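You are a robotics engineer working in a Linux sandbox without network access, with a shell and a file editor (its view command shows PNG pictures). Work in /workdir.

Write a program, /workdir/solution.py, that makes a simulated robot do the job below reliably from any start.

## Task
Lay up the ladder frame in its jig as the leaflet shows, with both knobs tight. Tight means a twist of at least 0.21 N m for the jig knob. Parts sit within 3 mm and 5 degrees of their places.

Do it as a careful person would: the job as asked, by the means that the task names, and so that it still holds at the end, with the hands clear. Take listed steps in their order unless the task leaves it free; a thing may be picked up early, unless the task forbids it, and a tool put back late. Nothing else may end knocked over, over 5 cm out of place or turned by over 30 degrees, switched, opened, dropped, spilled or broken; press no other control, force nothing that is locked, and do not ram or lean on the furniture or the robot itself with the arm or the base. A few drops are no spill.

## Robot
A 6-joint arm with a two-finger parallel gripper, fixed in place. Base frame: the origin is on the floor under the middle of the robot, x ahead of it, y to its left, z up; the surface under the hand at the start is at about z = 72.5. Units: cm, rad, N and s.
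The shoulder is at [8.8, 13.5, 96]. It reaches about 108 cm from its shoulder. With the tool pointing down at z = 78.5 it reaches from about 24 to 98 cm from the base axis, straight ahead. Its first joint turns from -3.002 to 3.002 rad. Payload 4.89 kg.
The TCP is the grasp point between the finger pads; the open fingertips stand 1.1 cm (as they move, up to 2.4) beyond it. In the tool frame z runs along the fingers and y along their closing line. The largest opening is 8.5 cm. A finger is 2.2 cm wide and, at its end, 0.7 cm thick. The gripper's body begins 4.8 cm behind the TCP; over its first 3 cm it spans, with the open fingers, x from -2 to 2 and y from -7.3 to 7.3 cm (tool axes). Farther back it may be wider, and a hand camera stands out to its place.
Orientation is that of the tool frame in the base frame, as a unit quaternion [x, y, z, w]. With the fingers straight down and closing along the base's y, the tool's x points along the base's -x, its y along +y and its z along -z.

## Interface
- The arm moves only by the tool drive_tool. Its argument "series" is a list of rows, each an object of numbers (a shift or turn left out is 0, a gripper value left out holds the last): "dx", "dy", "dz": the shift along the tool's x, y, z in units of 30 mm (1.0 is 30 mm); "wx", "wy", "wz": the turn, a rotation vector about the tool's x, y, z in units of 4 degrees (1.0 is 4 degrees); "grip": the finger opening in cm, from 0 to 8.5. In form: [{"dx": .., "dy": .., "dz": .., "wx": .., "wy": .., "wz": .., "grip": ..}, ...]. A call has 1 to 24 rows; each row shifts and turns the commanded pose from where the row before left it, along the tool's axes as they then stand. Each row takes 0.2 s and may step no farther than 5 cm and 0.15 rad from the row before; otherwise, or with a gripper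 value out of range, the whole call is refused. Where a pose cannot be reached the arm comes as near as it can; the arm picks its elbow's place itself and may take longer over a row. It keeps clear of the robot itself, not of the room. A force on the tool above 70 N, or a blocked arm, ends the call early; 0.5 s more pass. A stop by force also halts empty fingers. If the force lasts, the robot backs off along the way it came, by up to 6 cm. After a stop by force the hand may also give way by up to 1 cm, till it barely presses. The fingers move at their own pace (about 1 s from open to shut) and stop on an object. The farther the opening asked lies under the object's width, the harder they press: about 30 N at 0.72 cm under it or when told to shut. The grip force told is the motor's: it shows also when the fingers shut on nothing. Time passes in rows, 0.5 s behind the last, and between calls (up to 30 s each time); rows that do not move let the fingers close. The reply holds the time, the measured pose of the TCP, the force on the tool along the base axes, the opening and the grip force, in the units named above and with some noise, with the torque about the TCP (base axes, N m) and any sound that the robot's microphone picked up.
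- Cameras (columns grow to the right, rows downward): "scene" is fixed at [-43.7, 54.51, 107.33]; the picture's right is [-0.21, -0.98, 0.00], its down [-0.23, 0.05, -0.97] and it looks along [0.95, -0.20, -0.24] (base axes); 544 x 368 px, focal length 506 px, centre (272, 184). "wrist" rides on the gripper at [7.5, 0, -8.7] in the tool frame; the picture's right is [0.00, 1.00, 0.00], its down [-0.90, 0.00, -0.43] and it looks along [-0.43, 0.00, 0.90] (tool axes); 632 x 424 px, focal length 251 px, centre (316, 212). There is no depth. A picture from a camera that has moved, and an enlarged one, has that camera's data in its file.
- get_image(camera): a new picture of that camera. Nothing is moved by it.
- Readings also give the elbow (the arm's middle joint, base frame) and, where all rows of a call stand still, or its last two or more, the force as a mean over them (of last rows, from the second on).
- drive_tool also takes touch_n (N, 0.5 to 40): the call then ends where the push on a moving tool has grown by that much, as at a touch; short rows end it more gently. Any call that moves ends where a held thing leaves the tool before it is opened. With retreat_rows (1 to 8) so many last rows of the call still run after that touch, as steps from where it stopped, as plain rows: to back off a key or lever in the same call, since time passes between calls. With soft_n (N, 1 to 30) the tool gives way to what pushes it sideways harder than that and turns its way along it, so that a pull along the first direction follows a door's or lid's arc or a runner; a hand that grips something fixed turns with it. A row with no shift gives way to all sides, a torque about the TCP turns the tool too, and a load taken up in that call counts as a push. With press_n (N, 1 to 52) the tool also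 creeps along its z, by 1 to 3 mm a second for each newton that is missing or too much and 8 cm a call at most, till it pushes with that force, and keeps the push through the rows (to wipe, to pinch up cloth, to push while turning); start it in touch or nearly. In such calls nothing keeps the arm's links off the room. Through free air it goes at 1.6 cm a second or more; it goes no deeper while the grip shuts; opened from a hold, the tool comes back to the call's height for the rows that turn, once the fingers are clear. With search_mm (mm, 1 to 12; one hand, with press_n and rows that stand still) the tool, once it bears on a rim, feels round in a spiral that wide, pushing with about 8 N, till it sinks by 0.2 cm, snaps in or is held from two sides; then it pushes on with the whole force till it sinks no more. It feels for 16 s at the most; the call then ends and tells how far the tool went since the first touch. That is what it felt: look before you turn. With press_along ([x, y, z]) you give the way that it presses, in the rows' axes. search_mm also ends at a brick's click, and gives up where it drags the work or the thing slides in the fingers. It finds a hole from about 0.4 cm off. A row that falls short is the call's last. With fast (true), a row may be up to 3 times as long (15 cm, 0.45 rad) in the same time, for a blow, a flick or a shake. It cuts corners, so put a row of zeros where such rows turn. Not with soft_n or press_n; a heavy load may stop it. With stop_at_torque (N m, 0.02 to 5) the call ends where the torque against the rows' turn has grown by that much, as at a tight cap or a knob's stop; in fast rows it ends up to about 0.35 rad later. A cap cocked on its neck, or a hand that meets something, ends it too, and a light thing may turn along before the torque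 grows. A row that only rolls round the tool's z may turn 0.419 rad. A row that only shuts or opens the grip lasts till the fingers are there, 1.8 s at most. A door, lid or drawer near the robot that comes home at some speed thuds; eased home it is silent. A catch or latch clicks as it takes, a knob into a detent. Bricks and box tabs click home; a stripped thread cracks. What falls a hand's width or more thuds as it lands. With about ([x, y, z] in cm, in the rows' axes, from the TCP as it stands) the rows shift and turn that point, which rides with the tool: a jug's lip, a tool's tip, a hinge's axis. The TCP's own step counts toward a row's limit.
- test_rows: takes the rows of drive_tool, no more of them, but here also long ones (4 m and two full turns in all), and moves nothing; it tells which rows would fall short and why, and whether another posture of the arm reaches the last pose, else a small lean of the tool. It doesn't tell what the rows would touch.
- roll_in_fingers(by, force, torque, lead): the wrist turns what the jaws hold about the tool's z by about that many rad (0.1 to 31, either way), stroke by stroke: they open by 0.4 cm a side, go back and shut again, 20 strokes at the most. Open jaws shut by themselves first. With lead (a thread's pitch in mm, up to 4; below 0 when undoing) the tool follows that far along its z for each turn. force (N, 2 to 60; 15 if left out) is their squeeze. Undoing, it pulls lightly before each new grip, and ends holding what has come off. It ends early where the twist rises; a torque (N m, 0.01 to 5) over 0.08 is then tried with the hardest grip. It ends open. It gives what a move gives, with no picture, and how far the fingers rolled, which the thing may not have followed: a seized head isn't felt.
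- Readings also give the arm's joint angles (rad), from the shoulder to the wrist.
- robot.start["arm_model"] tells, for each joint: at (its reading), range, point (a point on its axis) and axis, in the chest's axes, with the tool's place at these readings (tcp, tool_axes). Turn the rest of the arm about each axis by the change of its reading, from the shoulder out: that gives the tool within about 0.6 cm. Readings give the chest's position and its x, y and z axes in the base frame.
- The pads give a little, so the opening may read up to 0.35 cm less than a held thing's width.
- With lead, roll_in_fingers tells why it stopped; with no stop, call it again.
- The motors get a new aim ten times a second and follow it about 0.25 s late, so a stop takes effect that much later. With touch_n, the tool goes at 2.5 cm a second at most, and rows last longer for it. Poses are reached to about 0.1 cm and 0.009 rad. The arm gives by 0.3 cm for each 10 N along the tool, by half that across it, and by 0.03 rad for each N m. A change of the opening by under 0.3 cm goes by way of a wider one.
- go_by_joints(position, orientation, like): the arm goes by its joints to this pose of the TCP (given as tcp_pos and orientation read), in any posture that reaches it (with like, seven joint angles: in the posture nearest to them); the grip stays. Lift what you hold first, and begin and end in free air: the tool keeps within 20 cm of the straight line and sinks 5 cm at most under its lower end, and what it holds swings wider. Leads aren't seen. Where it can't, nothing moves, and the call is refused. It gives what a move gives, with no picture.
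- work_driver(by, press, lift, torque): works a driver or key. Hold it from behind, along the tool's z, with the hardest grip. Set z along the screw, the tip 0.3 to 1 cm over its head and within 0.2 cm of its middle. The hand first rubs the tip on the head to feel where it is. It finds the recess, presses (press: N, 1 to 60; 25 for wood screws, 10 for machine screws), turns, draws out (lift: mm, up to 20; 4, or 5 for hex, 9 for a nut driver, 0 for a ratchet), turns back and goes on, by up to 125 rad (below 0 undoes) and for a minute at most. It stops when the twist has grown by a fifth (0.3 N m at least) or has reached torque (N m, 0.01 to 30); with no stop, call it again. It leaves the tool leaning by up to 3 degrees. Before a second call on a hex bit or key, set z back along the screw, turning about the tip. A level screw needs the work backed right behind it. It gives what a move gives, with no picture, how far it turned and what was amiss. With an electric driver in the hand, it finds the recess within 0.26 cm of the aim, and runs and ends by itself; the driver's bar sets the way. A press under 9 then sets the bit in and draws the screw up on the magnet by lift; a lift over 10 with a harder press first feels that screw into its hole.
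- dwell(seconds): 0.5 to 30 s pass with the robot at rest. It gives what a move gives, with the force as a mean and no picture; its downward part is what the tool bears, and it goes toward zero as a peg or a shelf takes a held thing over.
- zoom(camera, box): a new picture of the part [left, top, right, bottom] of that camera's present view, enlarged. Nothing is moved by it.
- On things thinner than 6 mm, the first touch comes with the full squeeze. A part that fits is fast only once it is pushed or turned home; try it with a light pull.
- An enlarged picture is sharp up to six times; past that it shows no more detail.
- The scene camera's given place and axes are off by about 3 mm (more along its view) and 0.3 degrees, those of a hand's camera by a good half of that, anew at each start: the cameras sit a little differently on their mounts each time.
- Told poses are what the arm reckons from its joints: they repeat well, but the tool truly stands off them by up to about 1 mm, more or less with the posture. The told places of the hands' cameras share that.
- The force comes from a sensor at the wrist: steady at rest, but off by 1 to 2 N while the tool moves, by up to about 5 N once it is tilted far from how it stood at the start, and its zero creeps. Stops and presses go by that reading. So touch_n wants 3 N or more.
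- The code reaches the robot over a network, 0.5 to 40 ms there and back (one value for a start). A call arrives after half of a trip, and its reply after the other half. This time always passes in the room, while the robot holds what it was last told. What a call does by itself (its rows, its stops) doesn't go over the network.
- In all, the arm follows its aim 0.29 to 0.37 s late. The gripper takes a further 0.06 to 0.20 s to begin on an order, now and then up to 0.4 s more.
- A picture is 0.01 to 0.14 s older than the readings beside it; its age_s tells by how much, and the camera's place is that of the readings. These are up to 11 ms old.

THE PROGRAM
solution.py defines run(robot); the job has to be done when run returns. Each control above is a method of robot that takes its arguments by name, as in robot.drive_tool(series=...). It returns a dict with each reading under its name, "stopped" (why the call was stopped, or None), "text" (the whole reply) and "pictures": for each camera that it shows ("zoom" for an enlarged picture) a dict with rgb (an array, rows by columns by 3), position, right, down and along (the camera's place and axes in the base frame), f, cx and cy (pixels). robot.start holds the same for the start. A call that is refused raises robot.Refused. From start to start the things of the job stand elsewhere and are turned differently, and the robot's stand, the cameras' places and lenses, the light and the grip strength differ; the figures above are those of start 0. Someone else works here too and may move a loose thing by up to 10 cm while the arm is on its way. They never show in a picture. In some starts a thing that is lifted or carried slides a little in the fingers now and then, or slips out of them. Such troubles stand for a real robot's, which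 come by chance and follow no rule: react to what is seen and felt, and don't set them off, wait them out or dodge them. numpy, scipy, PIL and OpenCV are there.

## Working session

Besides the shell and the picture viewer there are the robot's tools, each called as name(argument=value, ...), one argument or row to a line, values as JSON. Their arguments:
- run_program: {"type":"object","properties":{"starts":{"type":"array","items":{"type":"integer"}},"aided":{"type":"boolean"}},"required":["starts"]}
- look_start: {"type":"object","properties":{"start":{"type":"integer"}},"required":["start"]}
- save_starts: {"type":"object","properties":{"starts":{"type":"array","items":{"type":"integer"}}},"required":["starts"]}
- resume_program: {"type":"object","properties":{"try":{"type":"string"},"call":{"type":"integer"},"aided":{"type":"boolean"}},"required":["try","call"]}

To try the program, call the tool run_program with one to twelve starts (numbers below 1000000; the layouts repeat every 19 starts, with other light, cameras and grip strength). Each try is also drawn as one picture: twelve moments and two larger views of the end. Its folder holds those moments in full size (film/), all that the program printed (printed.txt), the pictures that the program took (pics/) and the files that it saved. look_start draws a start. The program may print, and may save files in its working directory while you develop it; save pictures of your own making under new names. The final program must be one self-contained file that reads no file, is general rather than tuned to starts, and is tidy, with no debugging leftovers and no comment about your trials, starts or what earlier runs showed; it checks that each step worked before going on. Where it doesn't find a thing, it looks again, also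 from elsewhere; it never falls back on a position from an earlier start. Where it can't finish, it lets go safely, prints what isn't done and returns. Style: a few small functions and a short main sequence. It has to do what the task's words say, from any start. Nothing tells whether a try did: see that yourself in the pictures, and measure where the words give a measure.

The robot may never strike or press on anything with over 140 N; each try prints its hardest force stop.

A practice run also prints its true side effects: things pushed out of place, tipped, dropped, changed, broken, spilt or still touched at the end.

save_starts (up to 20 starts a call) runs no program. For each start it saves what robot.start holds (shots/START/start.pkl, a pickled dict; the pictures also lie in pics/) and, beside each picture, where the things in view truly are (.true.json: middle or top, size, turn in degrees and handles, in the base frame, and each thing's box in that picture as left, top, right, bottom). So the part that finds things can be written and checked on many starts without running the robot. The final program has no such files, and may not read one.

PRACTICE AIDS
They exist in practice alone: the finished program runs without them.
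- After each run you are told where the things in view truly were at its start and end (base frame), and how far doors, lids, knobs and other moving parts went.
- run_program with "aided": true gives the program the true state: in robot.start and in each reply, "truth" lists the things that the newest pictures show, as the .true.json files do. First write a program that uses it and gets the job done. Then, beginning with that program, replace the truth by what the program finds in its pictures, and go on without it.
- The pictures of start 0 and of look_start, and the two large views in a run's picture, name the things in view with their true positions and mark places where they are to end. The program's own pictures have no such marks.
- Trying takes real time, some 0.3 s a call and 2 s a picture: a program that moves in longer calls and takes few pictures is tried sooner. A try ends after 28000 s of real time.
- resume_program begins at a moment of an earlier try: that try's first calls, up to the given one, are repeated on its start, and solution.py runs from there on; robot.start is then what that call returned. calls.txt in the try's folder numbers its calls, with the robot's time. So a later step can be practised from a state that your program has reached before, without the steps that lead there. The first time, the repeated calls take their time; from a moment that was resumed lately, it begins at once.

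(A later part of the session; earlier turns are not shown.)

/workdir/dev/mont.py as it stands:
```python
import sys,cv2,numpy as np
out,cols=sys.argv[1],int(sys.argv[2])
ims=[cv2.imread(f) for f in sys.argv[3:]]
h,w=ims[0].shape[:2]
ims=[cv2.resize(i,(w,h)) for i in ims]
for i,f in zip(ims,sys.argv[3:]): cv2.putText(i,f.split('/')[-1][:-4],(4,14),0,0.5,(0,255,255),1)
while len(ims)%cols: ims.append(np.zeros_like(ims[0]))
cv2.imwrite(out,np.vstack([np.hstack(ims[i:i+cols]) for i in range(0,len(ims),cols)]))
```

View /workdir/runs/004_start0/leaf.png

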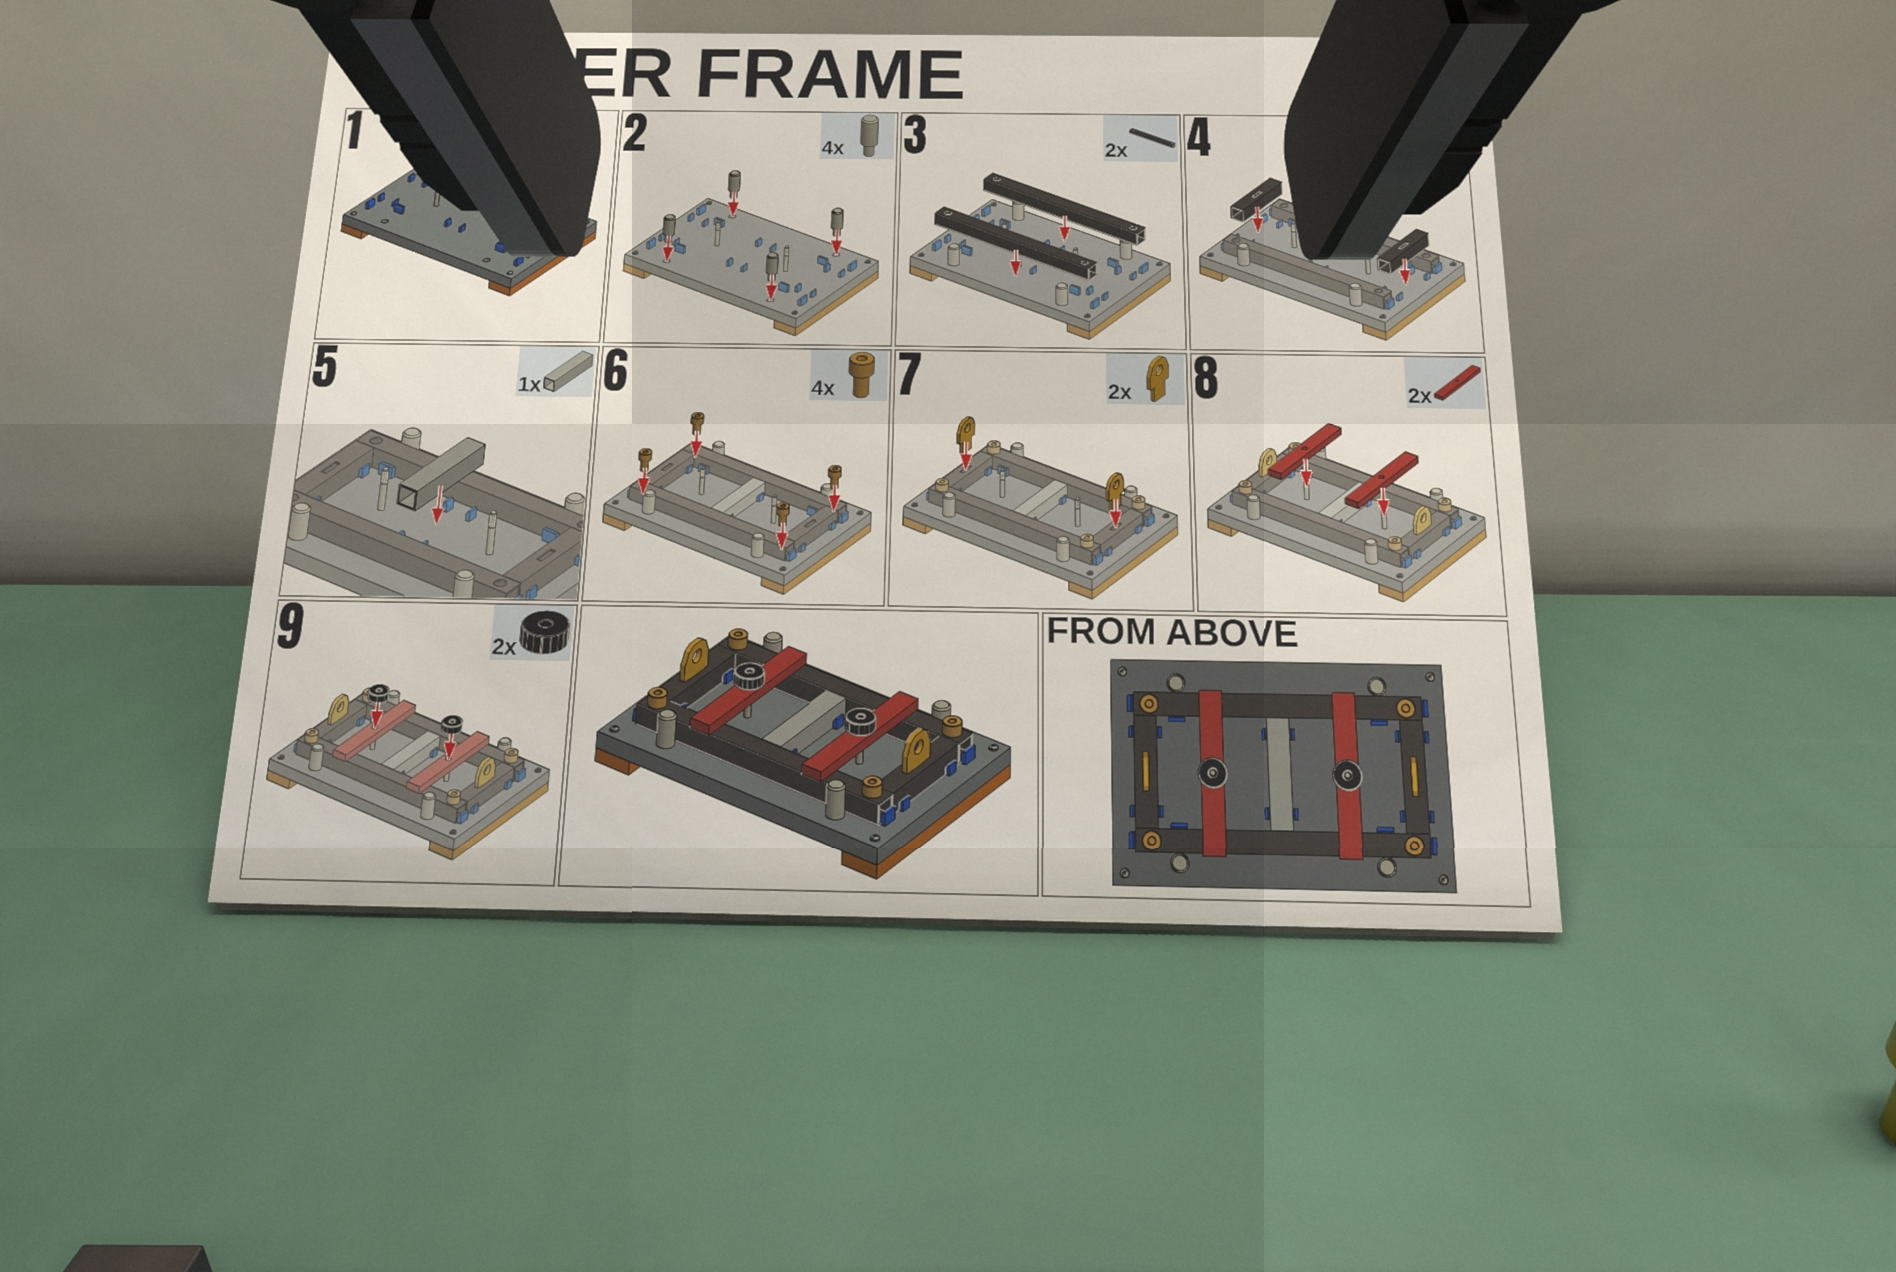

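```bash
cd /workdir && python dev/mont.py /tmp/m.png 3 $(ls runs/010_start12/pics/*_wrist.png | tail -13 | head -12) && cat shots/12/pics/000_scene.true.json | head -c 1500; ls runs/010_start12/pics | head -12; cat runs/010_start12/pics/000_wrist.json; python -c "
import pickle;d=pickle.load(open('shots/12/start.pkl','rb'));print({k:v for k,v in d.items() if k not in('pictures','truth','text')})"
```

```text
{"time_s": 0.0, "things": [{"name": "jig pin", "centre": [62.6, 15.1, 75.2], "size": [2.0, 2.0, 5.4], "yaw": -42.0, "tilt": 0, "foot_top_z": [72.5, 77.9], "box": [351, 156, 360, 177]}, {"name": "flanged bush", "centre": [90.7, 7.9, 74.3], "size": [2.1, 2.1, 3.7], "yaw": 163.0, "tilt": 0, "foot_top_z": [72.5, 76.2], "box": [328, 127, 335, 139]}, {"name": "jig pin", "centre": [56.9, 27.1, 75.2], "size": [2.0, 2.0, 5.4], "yaw": 123.0, "tilt": 0, "foot_top_z": [72.5, 77.9], "box": [320, 171, 329, 192]}, {"name": "flanged bush", "centre": [64.6, 7.9, 74.3], "size": [2.1, 2.1, 3.7], "yaw": 58.0, "tilt": 0, "foot_top_z": [72.5, 76.2], "box": [370, 156, 378, 170]}, {"name": "jig pin", "centre": [46.2, 27.9, 75.2], "size": [2.0, 2.0, 5.4], "yaw": 13.0, "tilt": 0, "foot_top_z": [72.5, 77.9], "box": [337, 189, 347, 212]}, {"name": "flanged bush", "centre": [65.4, 60.4, 74.3], "size": [2.1, 2.1, 3.7], "yaw": -45.0, "tilt": 0, "foot_top_z": [72.5, 76.2], "box": [183, 183, 192, 199]}, {"name": "jig pin", "centre": [94.7, 31.6, 75.2], "size": [2.0, 2.0, 5.4], "yaw": -61.0, "tilt": 0, "foot_top_z": [72.5, 77.9], "box": [256, 127, 262, 136]}, {"name": "flanged bush", "centre": [89.5, 33.2, 75.0], "size": [2.1, 2.1, 3.7], "yaw": -52.0, "tilt": 2, "foot_top_z": [73.1, 76.9], "box": [256, 136, 263, 144]}, {"name": "side rail", "centre": [41.7, 61.6, 73.7], "size": [32.0, 2.5, 2.5], "yaw":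 47.0, "tilt": 0, "foot_top_z": [72.5, 75.0], "box": [136, 221, 280, 270]}, {"name": "slotted end tube", "cen000_scene.json
000_scene.png
000_wrist.json
000_wrist.png
003_wrist.json
003_wrist.png
006_wrist.json
006_wrist.png
007_zoom.json
007_zoom.png
009_wrist.json
009_wrist.png
{"position": [25.97, 35.03, 119.28], "right": [0.0011, 1.0, 0.0011], "down": [0.9016, -0.0015, 0.4326], "along": [0.4326, 0.0005, -0.9016], "f": 251.2, "cx": 316.0, "cy": 212.0, "age_s": 0.041}{'stopped': None, 'time_s': 0.0, 'tcp_pos': [33.55, 35.0, 110.6], 'orientation': [0.0, 1.0, 0.0, 0.001], 'force': [0.0, 0.0, 0.0], 'moment': [0.0, 0.0, 0.0], 'finger_gap': 8.53, 'grasp_force': 0.1, 'joint angles': [0.599, -0.157, 0.0, 1.808, 1.655, 1.571, 0.599], 'elbow': [0.08, -3.2, 138.01], 'chest position': [-0.02, 0.01, 96.01], 'chest axes': [[1.0, 0.0, 0.0], [0.0, 1.0, 0.0], [0.0, 0.0, 1.0]], 'arm_model': {'at': [0.5983, -0.15673, 0.0, 1.80886, 1.65387, 1.57115, 0.59865], 'range': [[-2.96706, 2.96706], [-1.65806, 1.95477], [0.0, 0.0], [0.03491, 2.86234], [-1.15192, 4.76475], [-2.96706, 2.96706], [-3.05433, 3.05433]], 'point': [[6.0, 0.0, 0.0], [-1.77, 11.4, 0.0], [-1.77, 11.4, 0.0], [0.12, -3.16, 41.98], [32.41, 18.85, 38.8], [25.25, 29.34, 38.8], [33.53, 34.98, 28.82]], 'axis': [[0.0, 0.0, 1.0], [-0.5633, 0.8263, 0.0], [0.0, 0.0, 0.0], [-0.5633, 0.8263, 0.0], [0.5633, -0.8263, 0.0], [-0.8263, -0.5633, -0.0019], [0.0017, 0.0008, -1.0]], 'slides': [False, False, False, False, False, False, False], 'tcp': [33.56, 34.99, 14.61], 'tool_axes': [[-1.0, 0.0002, -0.0017], [0.0002, 1.0, 0.0008], [0.0017, 0.0008, -1.0]]}}
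```

View /tmp/m.png

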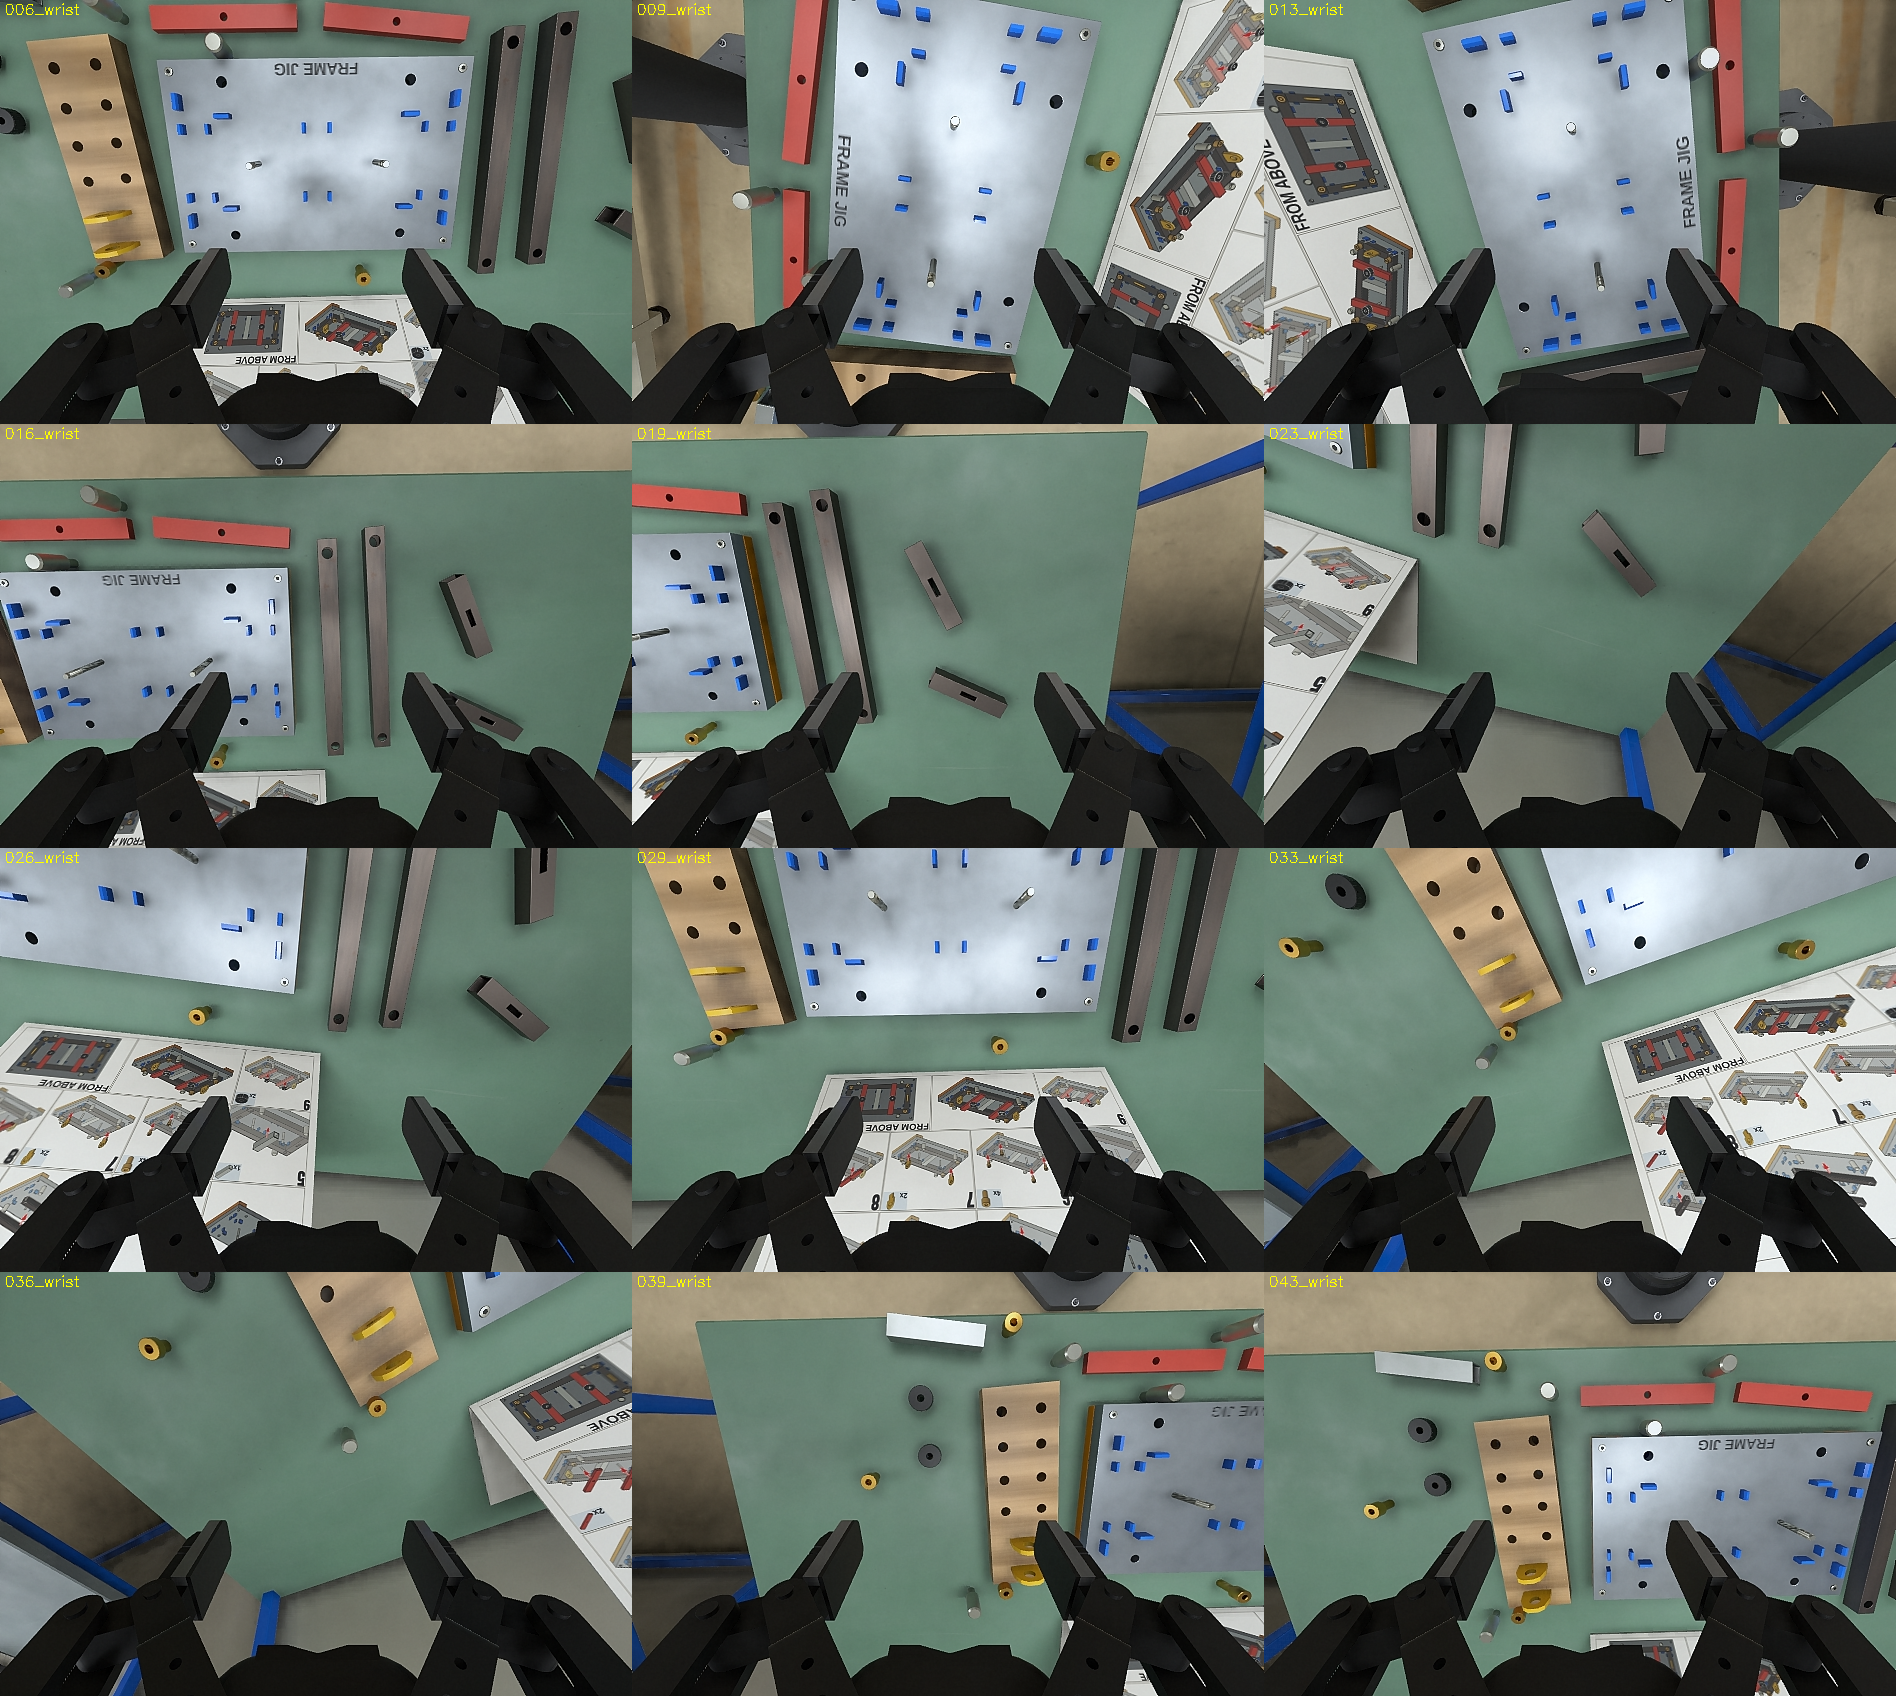

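```bash
mkdir -p /workdir/src && cd /workdir && cat > src/a_geometry.py <<'EOF'
"""Lay up the ladder frame in its jig. Lengths are in cm, angles in rad."""
from dataclasses import dataclass
from functools import lru_cache
from itertools import product

import cv2
import numpy as np
from numpy.linalg import inv, norm
from scipy.spatial import ConvexHull
from scipy.spatial.transform import Rotation

BENCH = 72.45
PLATE = 3.6                  # the jig's plate over the bench
UP = np.array([0.0, 0.0, 1.0])
SIGNS = list(product((-1, 1), repeat=2))


class Trouble(Exception):
    """A step did not work."""


# ---------------------------------------------------------------- geometry

def pose(position=(0, 0, 0), turn=(0, 0, 0)):
    T = np.eye(4)
    T[:3, :3] = Rotation.from_rotvec(turn).as_matrix()
    T[:3, 3] = position
    return T


def flat(x=0, y=0, z=0, yaw=0):
    return pose((x, y, z), (0, 0, yaw))


def twist_of(T):
    return np.r_[T[:3, 3], Rotation.from_matrix(T[:3, :3]).as_rotvec()]


def apply(T, points):
    return np.asarray(points, float) @ T[:3, :3].T + T[:3, 3]


def unit(v):
    return v / np.maximum(norm(v, axis=-1, keepdims=True), 1e-9)


def wrap(angle):
    return (angle + np.pi) % (2 * np.pi) - np.pi


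def box(xs, ys, zs):
    return np.array(list(product(xs, ys, zs)), float)


def ring(radius, z, x=0, y=0):
    a = np.arange(32) * np.pi / 16
    return np.c_[x + radius * np.cos(a), y + radius * np.sin(a), np.full(32, z)]


def drum(radius, low, high, x=0, y=0):
    return np.r_[ring(radius, low, x, y), ring(radius, high, x, y)]


def oblong(x, y, z):
    return np.array([(-x, -y, z), (x, -y, z), (x, y, z), (-x, y, z)], float)


class Shape:
    """Convex solids, given by their corners, and the outlines of holes on their faces."""

    def __init__(self, solids, holes=(), spacing=0.3):
        self.solids, self.planes, edges = solids, [], []
        for corners in solids:
            hull = ConvexHull(corners)
            faces = hull.equations
            self.planes.append(np.unique(faces.round(6), axis=0))
            for i, k in product(range(len(faces)), range(3)):
                j = hull.neighbors[i, k]
                if j > i and faces[i, :3] @ faces[j, :3] < 0.9999:
                    edges.append((*corners[np.delete(hull.simplices[i], k)], faces[i, :3], faces[j, :3]))
        for outline in holes:
            normal = unit(np.cross(outline[1] - outline[0], outline[2] - outline[1]))
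            edges += [(a, b, normal, normal) for a, b in zip(outline, np.roll(outline, 1, axis=0))]
        samples = []
        for a, b, left, right in edges:
            count = max(1, round(norm(b - a) / spacing))
            samples += [(a + (b - a) * (k + 0.5) / count, unit(b - a), left, right) for k in range(count)]
        self.points, self.along, self.left, self.right = np.array(samples).transpose(1, 0, 2)
        bend = np.sum(self.left * self.right, axis=1)
        self.sharp = (bend < 0.9) | (bend > 0.99999)
        self.corners = np.vstack(solids)
        self.middles = np.array([(s.min(axis=0) + s.max(axis=0)) / 2 for s in solids])
        self.radii = np.array([norm(np.ptp(s, axis=0)) / 2 for s in solids])

    def distance(self, points, within=3.0):
        """How far each point lies outside; never more than it truly does."""
        result = np.full(len(points), within)
        near = norm(points[:, None] - self.middles, axis=2) < self.radii + within
        for k in np.flatnonzero(near.any(axis=0)):
            planes, some = self.planes[k], near[:, k]
            result[some] = np.minimum(result[some], (points[some] @ planes[:, :3].T + planes[:, 3]).max(axis=1))
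        return result

    def hides(self, points, eye, swell=-0.02):
        """Which points the solids hide from the eye."""
        result = np.zeros(len(points), bool)
        rays, offsets = unit(points - eye), self.middles - eye
        near = np.sum(offsets ** 2, axis=1) - (rays @ offsets.T) ** 2 < (self.radii + abs(swell)) ** 2
        for k in np.flatnonzero(near.any(axis=0)):
            planes, some = self.planes[k], near[:, k]
            height = points[some] @ planes[:, :3].T + planes[:, 3] - swell
            slope = (eye - points[some]) @ planes[:, :3].T
            cross = -height / np.where(abs(slope) < 1e-9, 1e-9, slope)
            entry = np.where(slope <= -1e-9, cross, 0).max(axis=1, initial=0)
            result[some] |= entry < np.where(slope > -1e-9, cross, 1).min(axis=1, initial=1)
        return result

    def seen_from(self, eye):
        """The indices of the edge points that show from there."""
        left = np.sum((eye - self.points) * self.left, axis=1) > 0
        right = np.sum((eye - self.points) * self.right, axis=1) > 0
        index = np.flatnonzero((left != right) | (left & self.sharp))
        return index[~self.hides(self.points[index], eye)]


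@dataclass(eq=False)
class Thing:
    shape: Shape
    pose: np.ndarray
    score: float = 0.0

    @property
    def place(self):
        return self.pose[:3, 3]

    def distance(self, points):
        return self.shape.distance(apply(inv(self.pose), points))

    def hides(self, points, eye, swell=-0.02):
        back = inv(self.pose)
        return self.shape.hides(apply(back, points), apply(back, eye), swell)
EOF
python dev/mont.py /tmp/m.png 3 runs/009_start0/pics/02{3,6}_wrist.png runs/009_start0/pics/03{0,3,6}_wrist.png runs/009_start3/pics/000_scene.png; cat runs/010_start12/calls.txt | head -12; ls runs/005* runs/006* runs/007* runs/008* | head -80
```

```text
1 1.4 s drive_tool
2 3.4 s drive_tool
3 3.5 s get_image
4 6.6 s drive_tool
5 6.6 s get_image
6 6.6 s zoom
7 9.4 s drive_tool
8 9.5 s get_image
9 9.5 s zoom
10 14.6 s drive_tool
11 14.7 s get_image
12 14.7 s zoom
runs/005_start0:
calls.txt
film
film.png
pics
printed.txt
solution.py

runs/006_start0:
calls.txt
film
film.png
pics
printed.txt
solution.py

runs/007_start0:
calls.txt
film
film.png
pics
printed.txt
solution.py

runs/008_start1:
calls.txt
film
film.png
pics
printed.txt
solution.py

runs/008_start4:
calls.txt
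film
film.png
pics
printed.txt
solution.py
```

View /tmp/m.png

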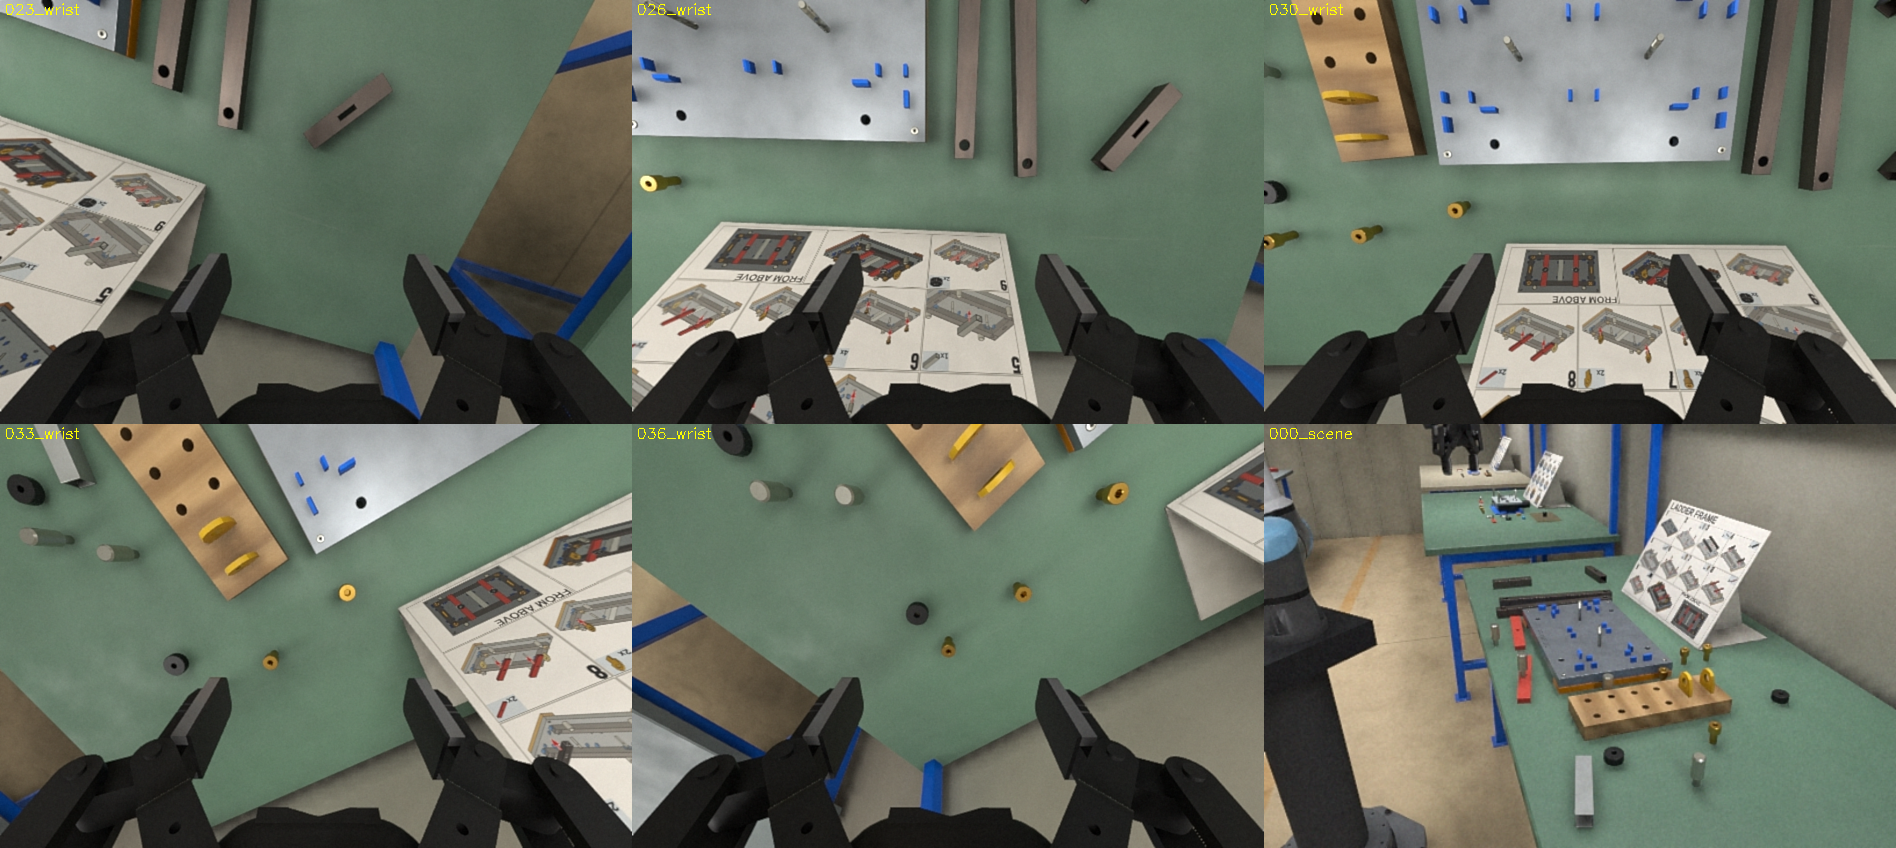

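```bash
cd /workdir && cat > src/b_models.py <<'EOF'


# ---------------------------------------------------------------- the things of the job

@dataclass(eq=False)
class Kind:
    """A sort of part. Its z is up as it sits in the jig, and it is gripped across its y."""
    name: str
    shape: Shape
    colour: tuple            # of its top
    seats: tuple = ()        # where it belongs, in the jig's frame
    round: bool = False
    tumbles: tuple = ()      # the turns that take it from upright to its other ways of resting


def tube(length, holes=()):
    return Shape([box((-length / 2, length / 2), (-1.25, 1.25), (0, 2.5))], holes)


def stop(face, thickness, middle, half_width, height):
    """A blue block with its chamfered face at x = face."""
    chamfer = face + np.sign(thickness) * 0.2
    ys = (middle - half_width, middle + half_width)
    return np.r_[box((face, face + thickness), ys, (0, height - 0.3)), box((chamfer, face + thickness), ys, [height])]


def jig_shape():
    quarter = [stop(16.06, 0.6, 7.25, 0.9, 1.4), stop(16.06, 0.5, 4.2, 0.6, 1.2), stop(13.44, -0.5, 4.2, 0.6, 1.2),
               stop(1.31, 0.5, 4.2, 0.6, 1.2), stop(5.94, -0.6, 11.2, 0.9, 1.4)[:, [1, 0, 2]]]
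    solids = [box((-18.5, 18.5), (-12, 12), (-1.6, 0))]
    solids += [block * (u, v, 1) for block in quarter for u, v in SIGNS]
    solids += [drum(0.4, 0, 5.15, 7.4 * u) for u in (-1, 1)]
    solids += [box((15.5 * u, 18.5 * u), (-12, 12), (-PLATE, -1.6)) for u in (-1, 1)]
    return Shape(solids, [ring(0.635, 0, 11.2 * u, 9.55 * v) for u, v in SIGNS], spacing=0.4)


def lug_shape():
    outline = [(2.1, 0), (2.1, 2.0), (1.51, 3.39), (0.73, 3.9)]
    plate = np.array([(s * x, t * 0.3, z) for x, z in outline for s, t in SIGNS])
    eyes = [apply(pose((0, 0.3 * s, 2.2), (-s * np.pi / 2, 0, 0)), ring(0.8, 0)) for s in (-1, 1)]
    return Shape([plate, box((-1.2, 1.2), (-0.3, 0.3), (-2.4, 0))], eyes, spacing=0.2)


ACROSS = np.pi / 2
PIN = Kind('pin', Shape([np.r_[drum(1.0, 0, 3.4), ring(0.8, 3.6)], drum(0.6, -1.8, 0)]), (170, 170, 170),
           [flat(11.2 * u, 9.55 * v) for u, v in SIGNS], True, [(0, np.pi / 2, 0)])
RAIL = Kind('rail', tube(32, [ring(0.71, 2.5, 14.25 * s) for s in (-1, 1)]), (95, 88, 85),
            [flat(0, 7.25 * v) for v in (1, -1)])
END_TUBE = Kind('end tube', tube(11.88, [oblong(1.26, 0.36, 2.5)]), (95, 88, 85),
                [flat(14.75 * u, 0, 0, ACROSS) for u in (-1, 1)])
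CROSS_TUBE = Kind('cross tube', tube(11.88), (190, 195, 200), [flat(0, 0, 0, ACROSS)])
BUSH = Kind('bush', Shape([drum(1.05, 0, 1.3), drum(0.65, -2.4, 0)], [ring(0.375, 1.3)]), (200, 160, 60),
            [flat(14.25 * u, 7.25 * v, 2.5) for u, v in SIGNS], True, [(0, 1.41, 0)])
LUG = Kind('lug', lug_shape(), (200, 160, 50), [flat(14.75 * u, 0, 2.5, ACROSS) for u in (-1, 1)])
CLAMP = Kind('clamp', Shape([box((-8.8, 8.8), (-1.25, 1.25), (0, 1.2))], [ring(0.45, 1.2)]), (200, 80, 70),
             [flat(7.4 * u, 0, 2.5, ACROSS) for u in (-1, 1)])
KNOB = Kind('knob', Shape([drum(1.61, 0, 1.35)], [ring(0.43, 1.35)]), (55, 55, 58),
            [flat(7.4 * u, 0, 3.7) for u in (-1, 1)], True)
PARTS = PIN, RAIL, END_TUBE, CROSS_TUBE, BUSH, LUG, CLAMP, KNOB
JIG = jig_shape()
RACK = Kind('rack', Shape([box((-14, 14), (-4.8, 4.8), (0, 3))],
                          [ring(0.63, 3, x, y) for x, y in product((-11, -6.5, -2, 2.5), (-2.5, 2.5))], 0.5),
            (190, 150, 105))


def fingertip(gap):
    """How far the fingers reach beyond the TCP."""
    return np.sqrt(5.75 ** 2 - (gap / 2 - 0.57) ** 2) - 3.3


@lru_cache(maxsize=None)
def gripper(gap):
    """The hand in the tool frame."""
    tip, y = fingertip(gap), gap / 2
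    finger = [box((-1.1, 1.1), (y, y + 0.75), (tip - 3.75, tip)),
              np.r_[box((-0.75, 0.75), (y + 0.6, y + 0.8), [tip - 0.4]),
                    box((-0.75, 0.75), (y + 0.6, y + 1.5), [tip - 1.9]),
                    box((-1.4, 1.4), (y + 0.1, y + 3.1), (tip - 4.6, tip - 5.4))],
              np.r_[box((-2, 2), (y, y + 3.1), [tip - 4.4]), box((-2, 2), (0.8, 6.4), [-9.5])]]
    body = [drum(3.9, -16, -7), box((-5.5, 10), (-2.2, 2.2), (-13, -9.2)), drum(5.0, -34, -16)]
    return Shape([solid * (1, s, 1) for solid in finger for s in (-1, 1)] + body, spacing=0.5)
EOF
cat > src/c_vision.py <<'EOF'


# ---------------------------------------------------------------- measuring in pictures

class View:
    """A picture of the wrist camera, with the hand as it stood."""

    def __init__(self, picture, hand, lens):
        self.told = np.eye(4)
        self.told[:3] = np.array([picture[key] for key in ('right', 'down', 'along', 'position')]).T
        self.told = pose(self.told[:3, 3], twist_of(self.told)[3:])
        self.hand, self.lens, self.f = hand, lens, picture['f']
        self.centre = np.array([picture['cx'], picture['cy']]) - 0.5
        self.size = np.array(picture['rgb'].shape[1::-1])
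        self.image = cv2.GaussianBlur(np.sqrt(picture['rgb'].astype(np.float32)), (0, 0), 0.8)

    @property
    def camera(self):
        return self.told @ self.lens

    def project(self, points):
        local = apply(inv(self.camera), points)
        return local[..., :2] / np.maximum(local[..., 2:], 0.01) * self.f + self.centre

    def shows(self, points, margin=4):
        pixels = self.project(points)
        return np.all((pixels > margin) & (pixels < self.size - margin), axis=-1)

    def sample(self, pixels):
        return cv2.remap(self.image, pixels.astype(np.float32), None, cv2.INTER_CUBIC)

    def outline(self, thing, others):
        """The thing's visible edge points, their pixels and the edges' normals in the picture."""
        eye = self.camera[:3, 3]
        index = thing.shape.seen_from(apply(inv(thing.pose), eye))
        index = index[self.shows(apply(thing.pose, thing.shape.points[index]))]
        for other in [self.hand, *others]:
            if other is not thing and len(index):
                swell = 0.12 if other is self.hand else -0.02
                index = index[~other.hides(apply(thing.pose, thing.shape.points[index]), eye, swell)]
        points = apply(thing.pose, thing.shape.points[index])
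        pixels = self.project(points)
        along = unit(self.project(points + 0.01 * thing.shape.along[index] @ thing.pose[:3, :3].T) - pixels)
        return points, pixels, along[:, ::-1] * (1, -1)

    def slopes(self, pixels, normals, offsets):
        """How steeply the picture changes across the edges and along them, at these offsets."""
        along = normals[:, ::-1] * (-1, 1)
        line = pixels[:, None] + offsets[..., None] * normals[:, None]
        patch = [[self.sample(line + (a * along + n * normals)[:, None]) for n in (-0.5, 0.5)] for a in (-1, 1)]
        (a, b), (c, d) = patch
        return norm(b + d - a - c, axis=2) / 2, norm(c + d - a - b, axis=2) / 4

    def edges(self, thing, others, reach):
        """For each edge point: the miss in cm, its weight, and how it changes as the point moves."""
        points, pixels, normals = self.outline(thing, others)
        if len(points) == 0:
            return points, np.zeros(0), np.zeros(0), points
        local = apply(inv(self.camera), points)
        scale = self.f / local[:, 2]
        steps = np.linspace(-1, 1, 21)
        span = np.maximum(reach * scale, 2.5)
        across, along = self.slopes(pixels, normals, span[:, None] * steps)
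        strength = np.maximum(across - along, 0)
        peak = (across[:, 1:-1] >= across[:, 2:]) & (across[:, 1:-1] > across[:, :-2])
        merit = peak * np.tanh(strength[:, 1:-1] / 0.8) * np.exp(-steps[1:-1] ** 2)
        rows, best = np.arange(len(points)), merit.argmax(axis=1) + 1
        before, at, after = (across[rows, best + k] for k in (-1, 0, 1))
        fraction = np.clip(0.5 * (before - after) / np.minimum(before - 2 * at + after, -1e-6), -1, 1)
        miss = (steps[best] + 0.1 * fraction) * span
        weight = peak[rows, best - 1] * np.tanh(strength[rows, best] / 0.4) ** 2 / (1 + (4 * miss / span) ** 2)
        push = np.c_[normals, -np.sum(normals * local[:, :2], axis=1) / local[:, 2]] @ self.camera[:3, :3].T
        return points, miss / scale, weight / (0.05 ** 2 + (1.5 / scale) ** 2), push


def rates(push, points, frame):
    """How the misses change as the points shift and turn in the frame's axes."""
    return np.c_[push @ frame[:3, :3], np.cross(points - frame[:3, 3], push) @ frame[:3, :3]]


def fit(thing, views, others=(), slack=(1, 1, 0.2, 0.01, 0.01, 0.3), axes=None, reaches=(0.6, 0.4, 0.25, 0.12, 0.06)):
    """Move the thing till its edges lie on those in the pictures; slack is how far it may be off."""
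    frame = np.eye(4)
    frame[:3, :3] = np.eye(3) if axes is None else axes[:3, :3]
    moved, stiffness = np.zeros(6), np.diag(1 / np.square(slack))
    for reach in reaches:
        frame[:3, 3] = thing.place
        matrix, pull = stiffness.copy(), -stiffness @ moved
        for view in views:
            points, miss, weight, push = view.edges(thing, others, reach)
            J = rates(push, points, frame)
            matrix += J.T * weight @ J
            pull += J.T * weight @ miss
        step = np.linalg.solve(matrix, pull)
        thing.pose = frame @ pose(step[:3], step[3:]) @ inv(frame) @ thing.pose
        moved += step
    thing.score = agreement(thing, views, others)
    return thing


def agreement(thing, views, others=()):
    """The share of the thing's visible edges that the pictures bear out."""
    marks = [np.zeros(8)]
    for view in views:
        points, pixels, normals = view.outline(thing, others)
        if len(points):
            leeway = np.maximum(0.05 * view.f / norm(points - view.camera[:3, 3], axis=1), 0.7)
            across, along = view.slopes(pixels, normals, leeway[:, None] * np.linspace(-1, 1, 5))
            marks.append((across ** 2 / (across ** 2 + 6 * along ** 2 + 0.2 ** 2)).max(axis=1))
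    return float(np.concatenate(marks).mean())


def calibrate(jig, views, lens):
    """Fit the jig's pose and the camera's error on its mount together."""
    stiffness = np.diag(1 / np.square([5, 5, 0.3, 0.003, 0.003, 0.3] + [0.2] * 3 + [0.004] * 3))
    for reach in (1.0, 0.7, 0.5, 0.3, 0.2, 0.12, 0.08, 0.06):
        offset = np.r_[0, 0, jig.place[2] - BENCH - PLATE, twist_of(jig.pose @ flat(yaw=-heading(jig.pose)))[3:5], 0,
                       twist_of(lens)]
        matrix, pull = stiffness.copy(), -stiffness @ offset
        frame = pose(jig.place)
        for view in views:
            points, miss, weight, push = view.edges(jig, (), reach)
            J = np.c_[rates(push, points, frame), -rates(push, points, view.camera)]
            matrix += J.T * weight @ J
            pull += J.T * weight @ miss
        step = np.linalg.solve(matrix, pull)
        jig.pose = frame @ pose(step[:3], step[3:6]) @ inv(frame) @ jig.pose
        lens[:] = lens @ pose(step[6:9], step[9:])
    jig.score = agreement(jig, views)


def heading(T):
    return np.arctan2(T[1, 0], T[0, 0])
EOF
cat > dev/load.py <<'EOF'
import sys,glob,json,os,re,cv2,numpy as np,types
ROOT='/workdir'
def build(parts=None):
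    src=''.join(open(f).read() for f in sorted(glob.glob(ROOT+'/src/[a-y]_*.py')))
    m=types.ModuleType('sol'); sys.modules['sol']=m; open('/tmp/sol_build.py','w').write(src); exec(compile(src,'/tmp/sol_build.py','exec'),m.__dict__); return m
S=build()
def picture(path):
    path=path.replace('.png',''); d=json.load(open(path+'.json')); d['rgb']=cv2.imread(path+'.png')[:,:,::-1].copy(); return d
MOUNT=np.eye(4); a=np.arctan2(.4326,.9016); MOUNT[:3,:3]=np.array([[0,1,0],[-np.cos(a),0,-np.sin(a)],[-np.sin(a),0,np.cos(a)]]).T; MOUNT[:3,3]=(7.5,0,-8.7)
def view(path,lens,gap=8.5):
    p=picture(path); v=S.View(p,None,lens); v.hand=S.Thing(S.gripper(gap),v.told@np.linalg.inv(MOUNT)); v.rgb=p['rgb']; v.name=os.path.basename(path); return v
def rundir(s): return ROOT+'/runs/%s_start%d'%('009' if s<10 else '010',s)
def survey(s):
    d=rundir(s); lens=np.eye(4); files=sorted(glob.glob(d+'/pics/*_wrist.png')+glob.glob(d+'/pics/*_zoom.png'))
    views=[view(f,lens) for f in files[-26:]]
    x,y,yaw=map(float,open(d+'/printed.txt').read().split()[1:4])
    return views,lens,S.Thing(S.JIG,S.flat(x,y,S.BENCH+S.PLATE,yaw))
def truth(s):
    out={}
    for f in glob.glob(ROOT+'/shots/%d/pics/*.true.json'%s):
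        for t in json.load(open(f))['things']: out[(t['name'],tuple(t['centre']))]=t
    return list(out.values())
def draw(v,things,others=(),scale=2,hand=False):
    im=cv2.resize(v.rgb,None,fx=scale,fy=scale,interpolation=cv2.INTER_CUBIC)
    for t in things:
        for u in v.outline(t,others)[1]: cv2.circle(im,tuple(int(round(k)) for k in (u+.5)*scale-.5),1,(255,0,255),-1)
    if hand:
        h=v.hand; P=S.apply(h.pose,h.shape.points[h.shape.seen_from(S.apply(np.linalg.inv(h.pose),v.camera[:3,3]))])
        for u in v.project(P[v.shows(P)]): cv2.circle(im,tuple(int(round(k)) for k in (u+.5)*scale-.5),2,(0,255,255),-1)
    return im[:,:,::-1]
EOF
cat > /tmp/t1.py <<'EOF'
import sys,time; sys.path.insert(0,'/workdir/dev')
from load import *
np.set_printoptions(precision=3,suppress=True,linewidth=170)
for s in range(19):
    views,lens,jig=survey(s); t=time.time()
    S.calibrate(jig,views[:6]+views[14:16]+views[24:26],lens)
    print(s,S.twist_of(jig.pose),S.twist_of(lens)*[1,1,1,100,100,100],round(jig.score,2),round(time.time()-t,1))
    if s==0: cv2.imwrite('/tmp/m.png',np.vstack([draw(views[2],[jig],hand=True),draw(views[1],[jig])]))
EOF
python /tmp/t1.py
```

```text
0 [54.784 26.477 75.938 -0.001  0.001 -0.785] [-0.111 -0.193 -0.096 -0.065  0.025 -0.332] 0.86 0.5
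1 [47.668 40.605 75.863 -0.001 -0.    -0.788] [-0.152 -0.014 -0.149  0.018 -0.109 -0.075] 0.87 0.5
2 [54.757 40.689 76.035  0.001 -0.    -0.793] [-0.002 -0.11  -0.078  0.092 -0.237  0.864] 0.89 0.5
3 [58.153 37.368 75.707  0.003  0.004 -0.784] [ 0.206  0.153  0.02   0.658 -0.128  0.071] 0.61 0.5
4 [54.868 40.647 76.071 -0.    -0.001 -0.787] [ 0.162  0.032  0.045 -0.042 -0.464  0.119] 0.87 0.5
5 [58.34  37.063 76.146 -0.001 -0.    -0.788] [0.054 0.107 0.128 0.126 0.194 0.015] 0.87 0.5
6 [47.834 40.751 75.584  0.001  0.    -0.788] [-0.004  0.1   -0.008  0.427  0.047 -0.486] 0.85 0.5
7 [58.319 37.11  76.149 -0.     0.    -0.787] [-0.043 -0.025 -0.008  0.053 -0.372 -0.124] 0.85 0.5
8 [58.375 44.192 76.052 -0.001  0.    -0.788] [ 0.05  -0.101 -0.29   0.267 -0.177  0.431] 0.87 0.5
9 [54.819 40.656 75.958 -0.001  0.    -0.786] [-0.106  0.134  0.028  0.025 -0.305  0.068] 0.87 0.5
10 [54.69  40.778 76.042 -0.     0.001 -0.784] [-0.032  0.015 -0.046  0.188 -0.237 -0.087] 0.87 0.5
11 [54.796 40.681 76.061 -0.002 -0.    -0.791] [-0.094  0.002  0.168  0.026 -0.055  0.382] 0.88 0.5
12 [58.427 44.261 75.815  0.    -0.002 -0.785] [-0.066  0.048  0.082  0.27   0.245 -0.173] 0.89 0.5
13 [61.85  40.702 76.04   0.001 -0.001 -0.786] [ 0.055 -0.002  0.227 -0.002  0.078 -0.01 ] 0.88 0.5
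14 [51.254 30.021 76.152 -0.001 -0.001 -0.786] [0.08  0.035 0.128 0.129 0.023 0.038] 0.86 0.5
15 [47.705 33.647 75.956 -0.     0.002 -0.787] [ 0.175 -0.025 -0.049 -0.044 -0.022  0.373] 0.87 0.5
16 [58.355 37.027 75.789 -0.001  0.001 -0.788] [-0.079 -0.067 -0.107 -0.027 -0.19   0.808] 0.86 0.5
17 [58.276 37.138 76.014  0.002 -0.001 -0.794] [-0.099 -0.018  0.255 -0.081 -0.125  1.218] 0.85 0.5
18 [61.89  33.629 76.047 -0.    -0.    -0.786] [-0.012  0.004  0.142  0.036  0.101 -0.209] 0.89 0.5
```

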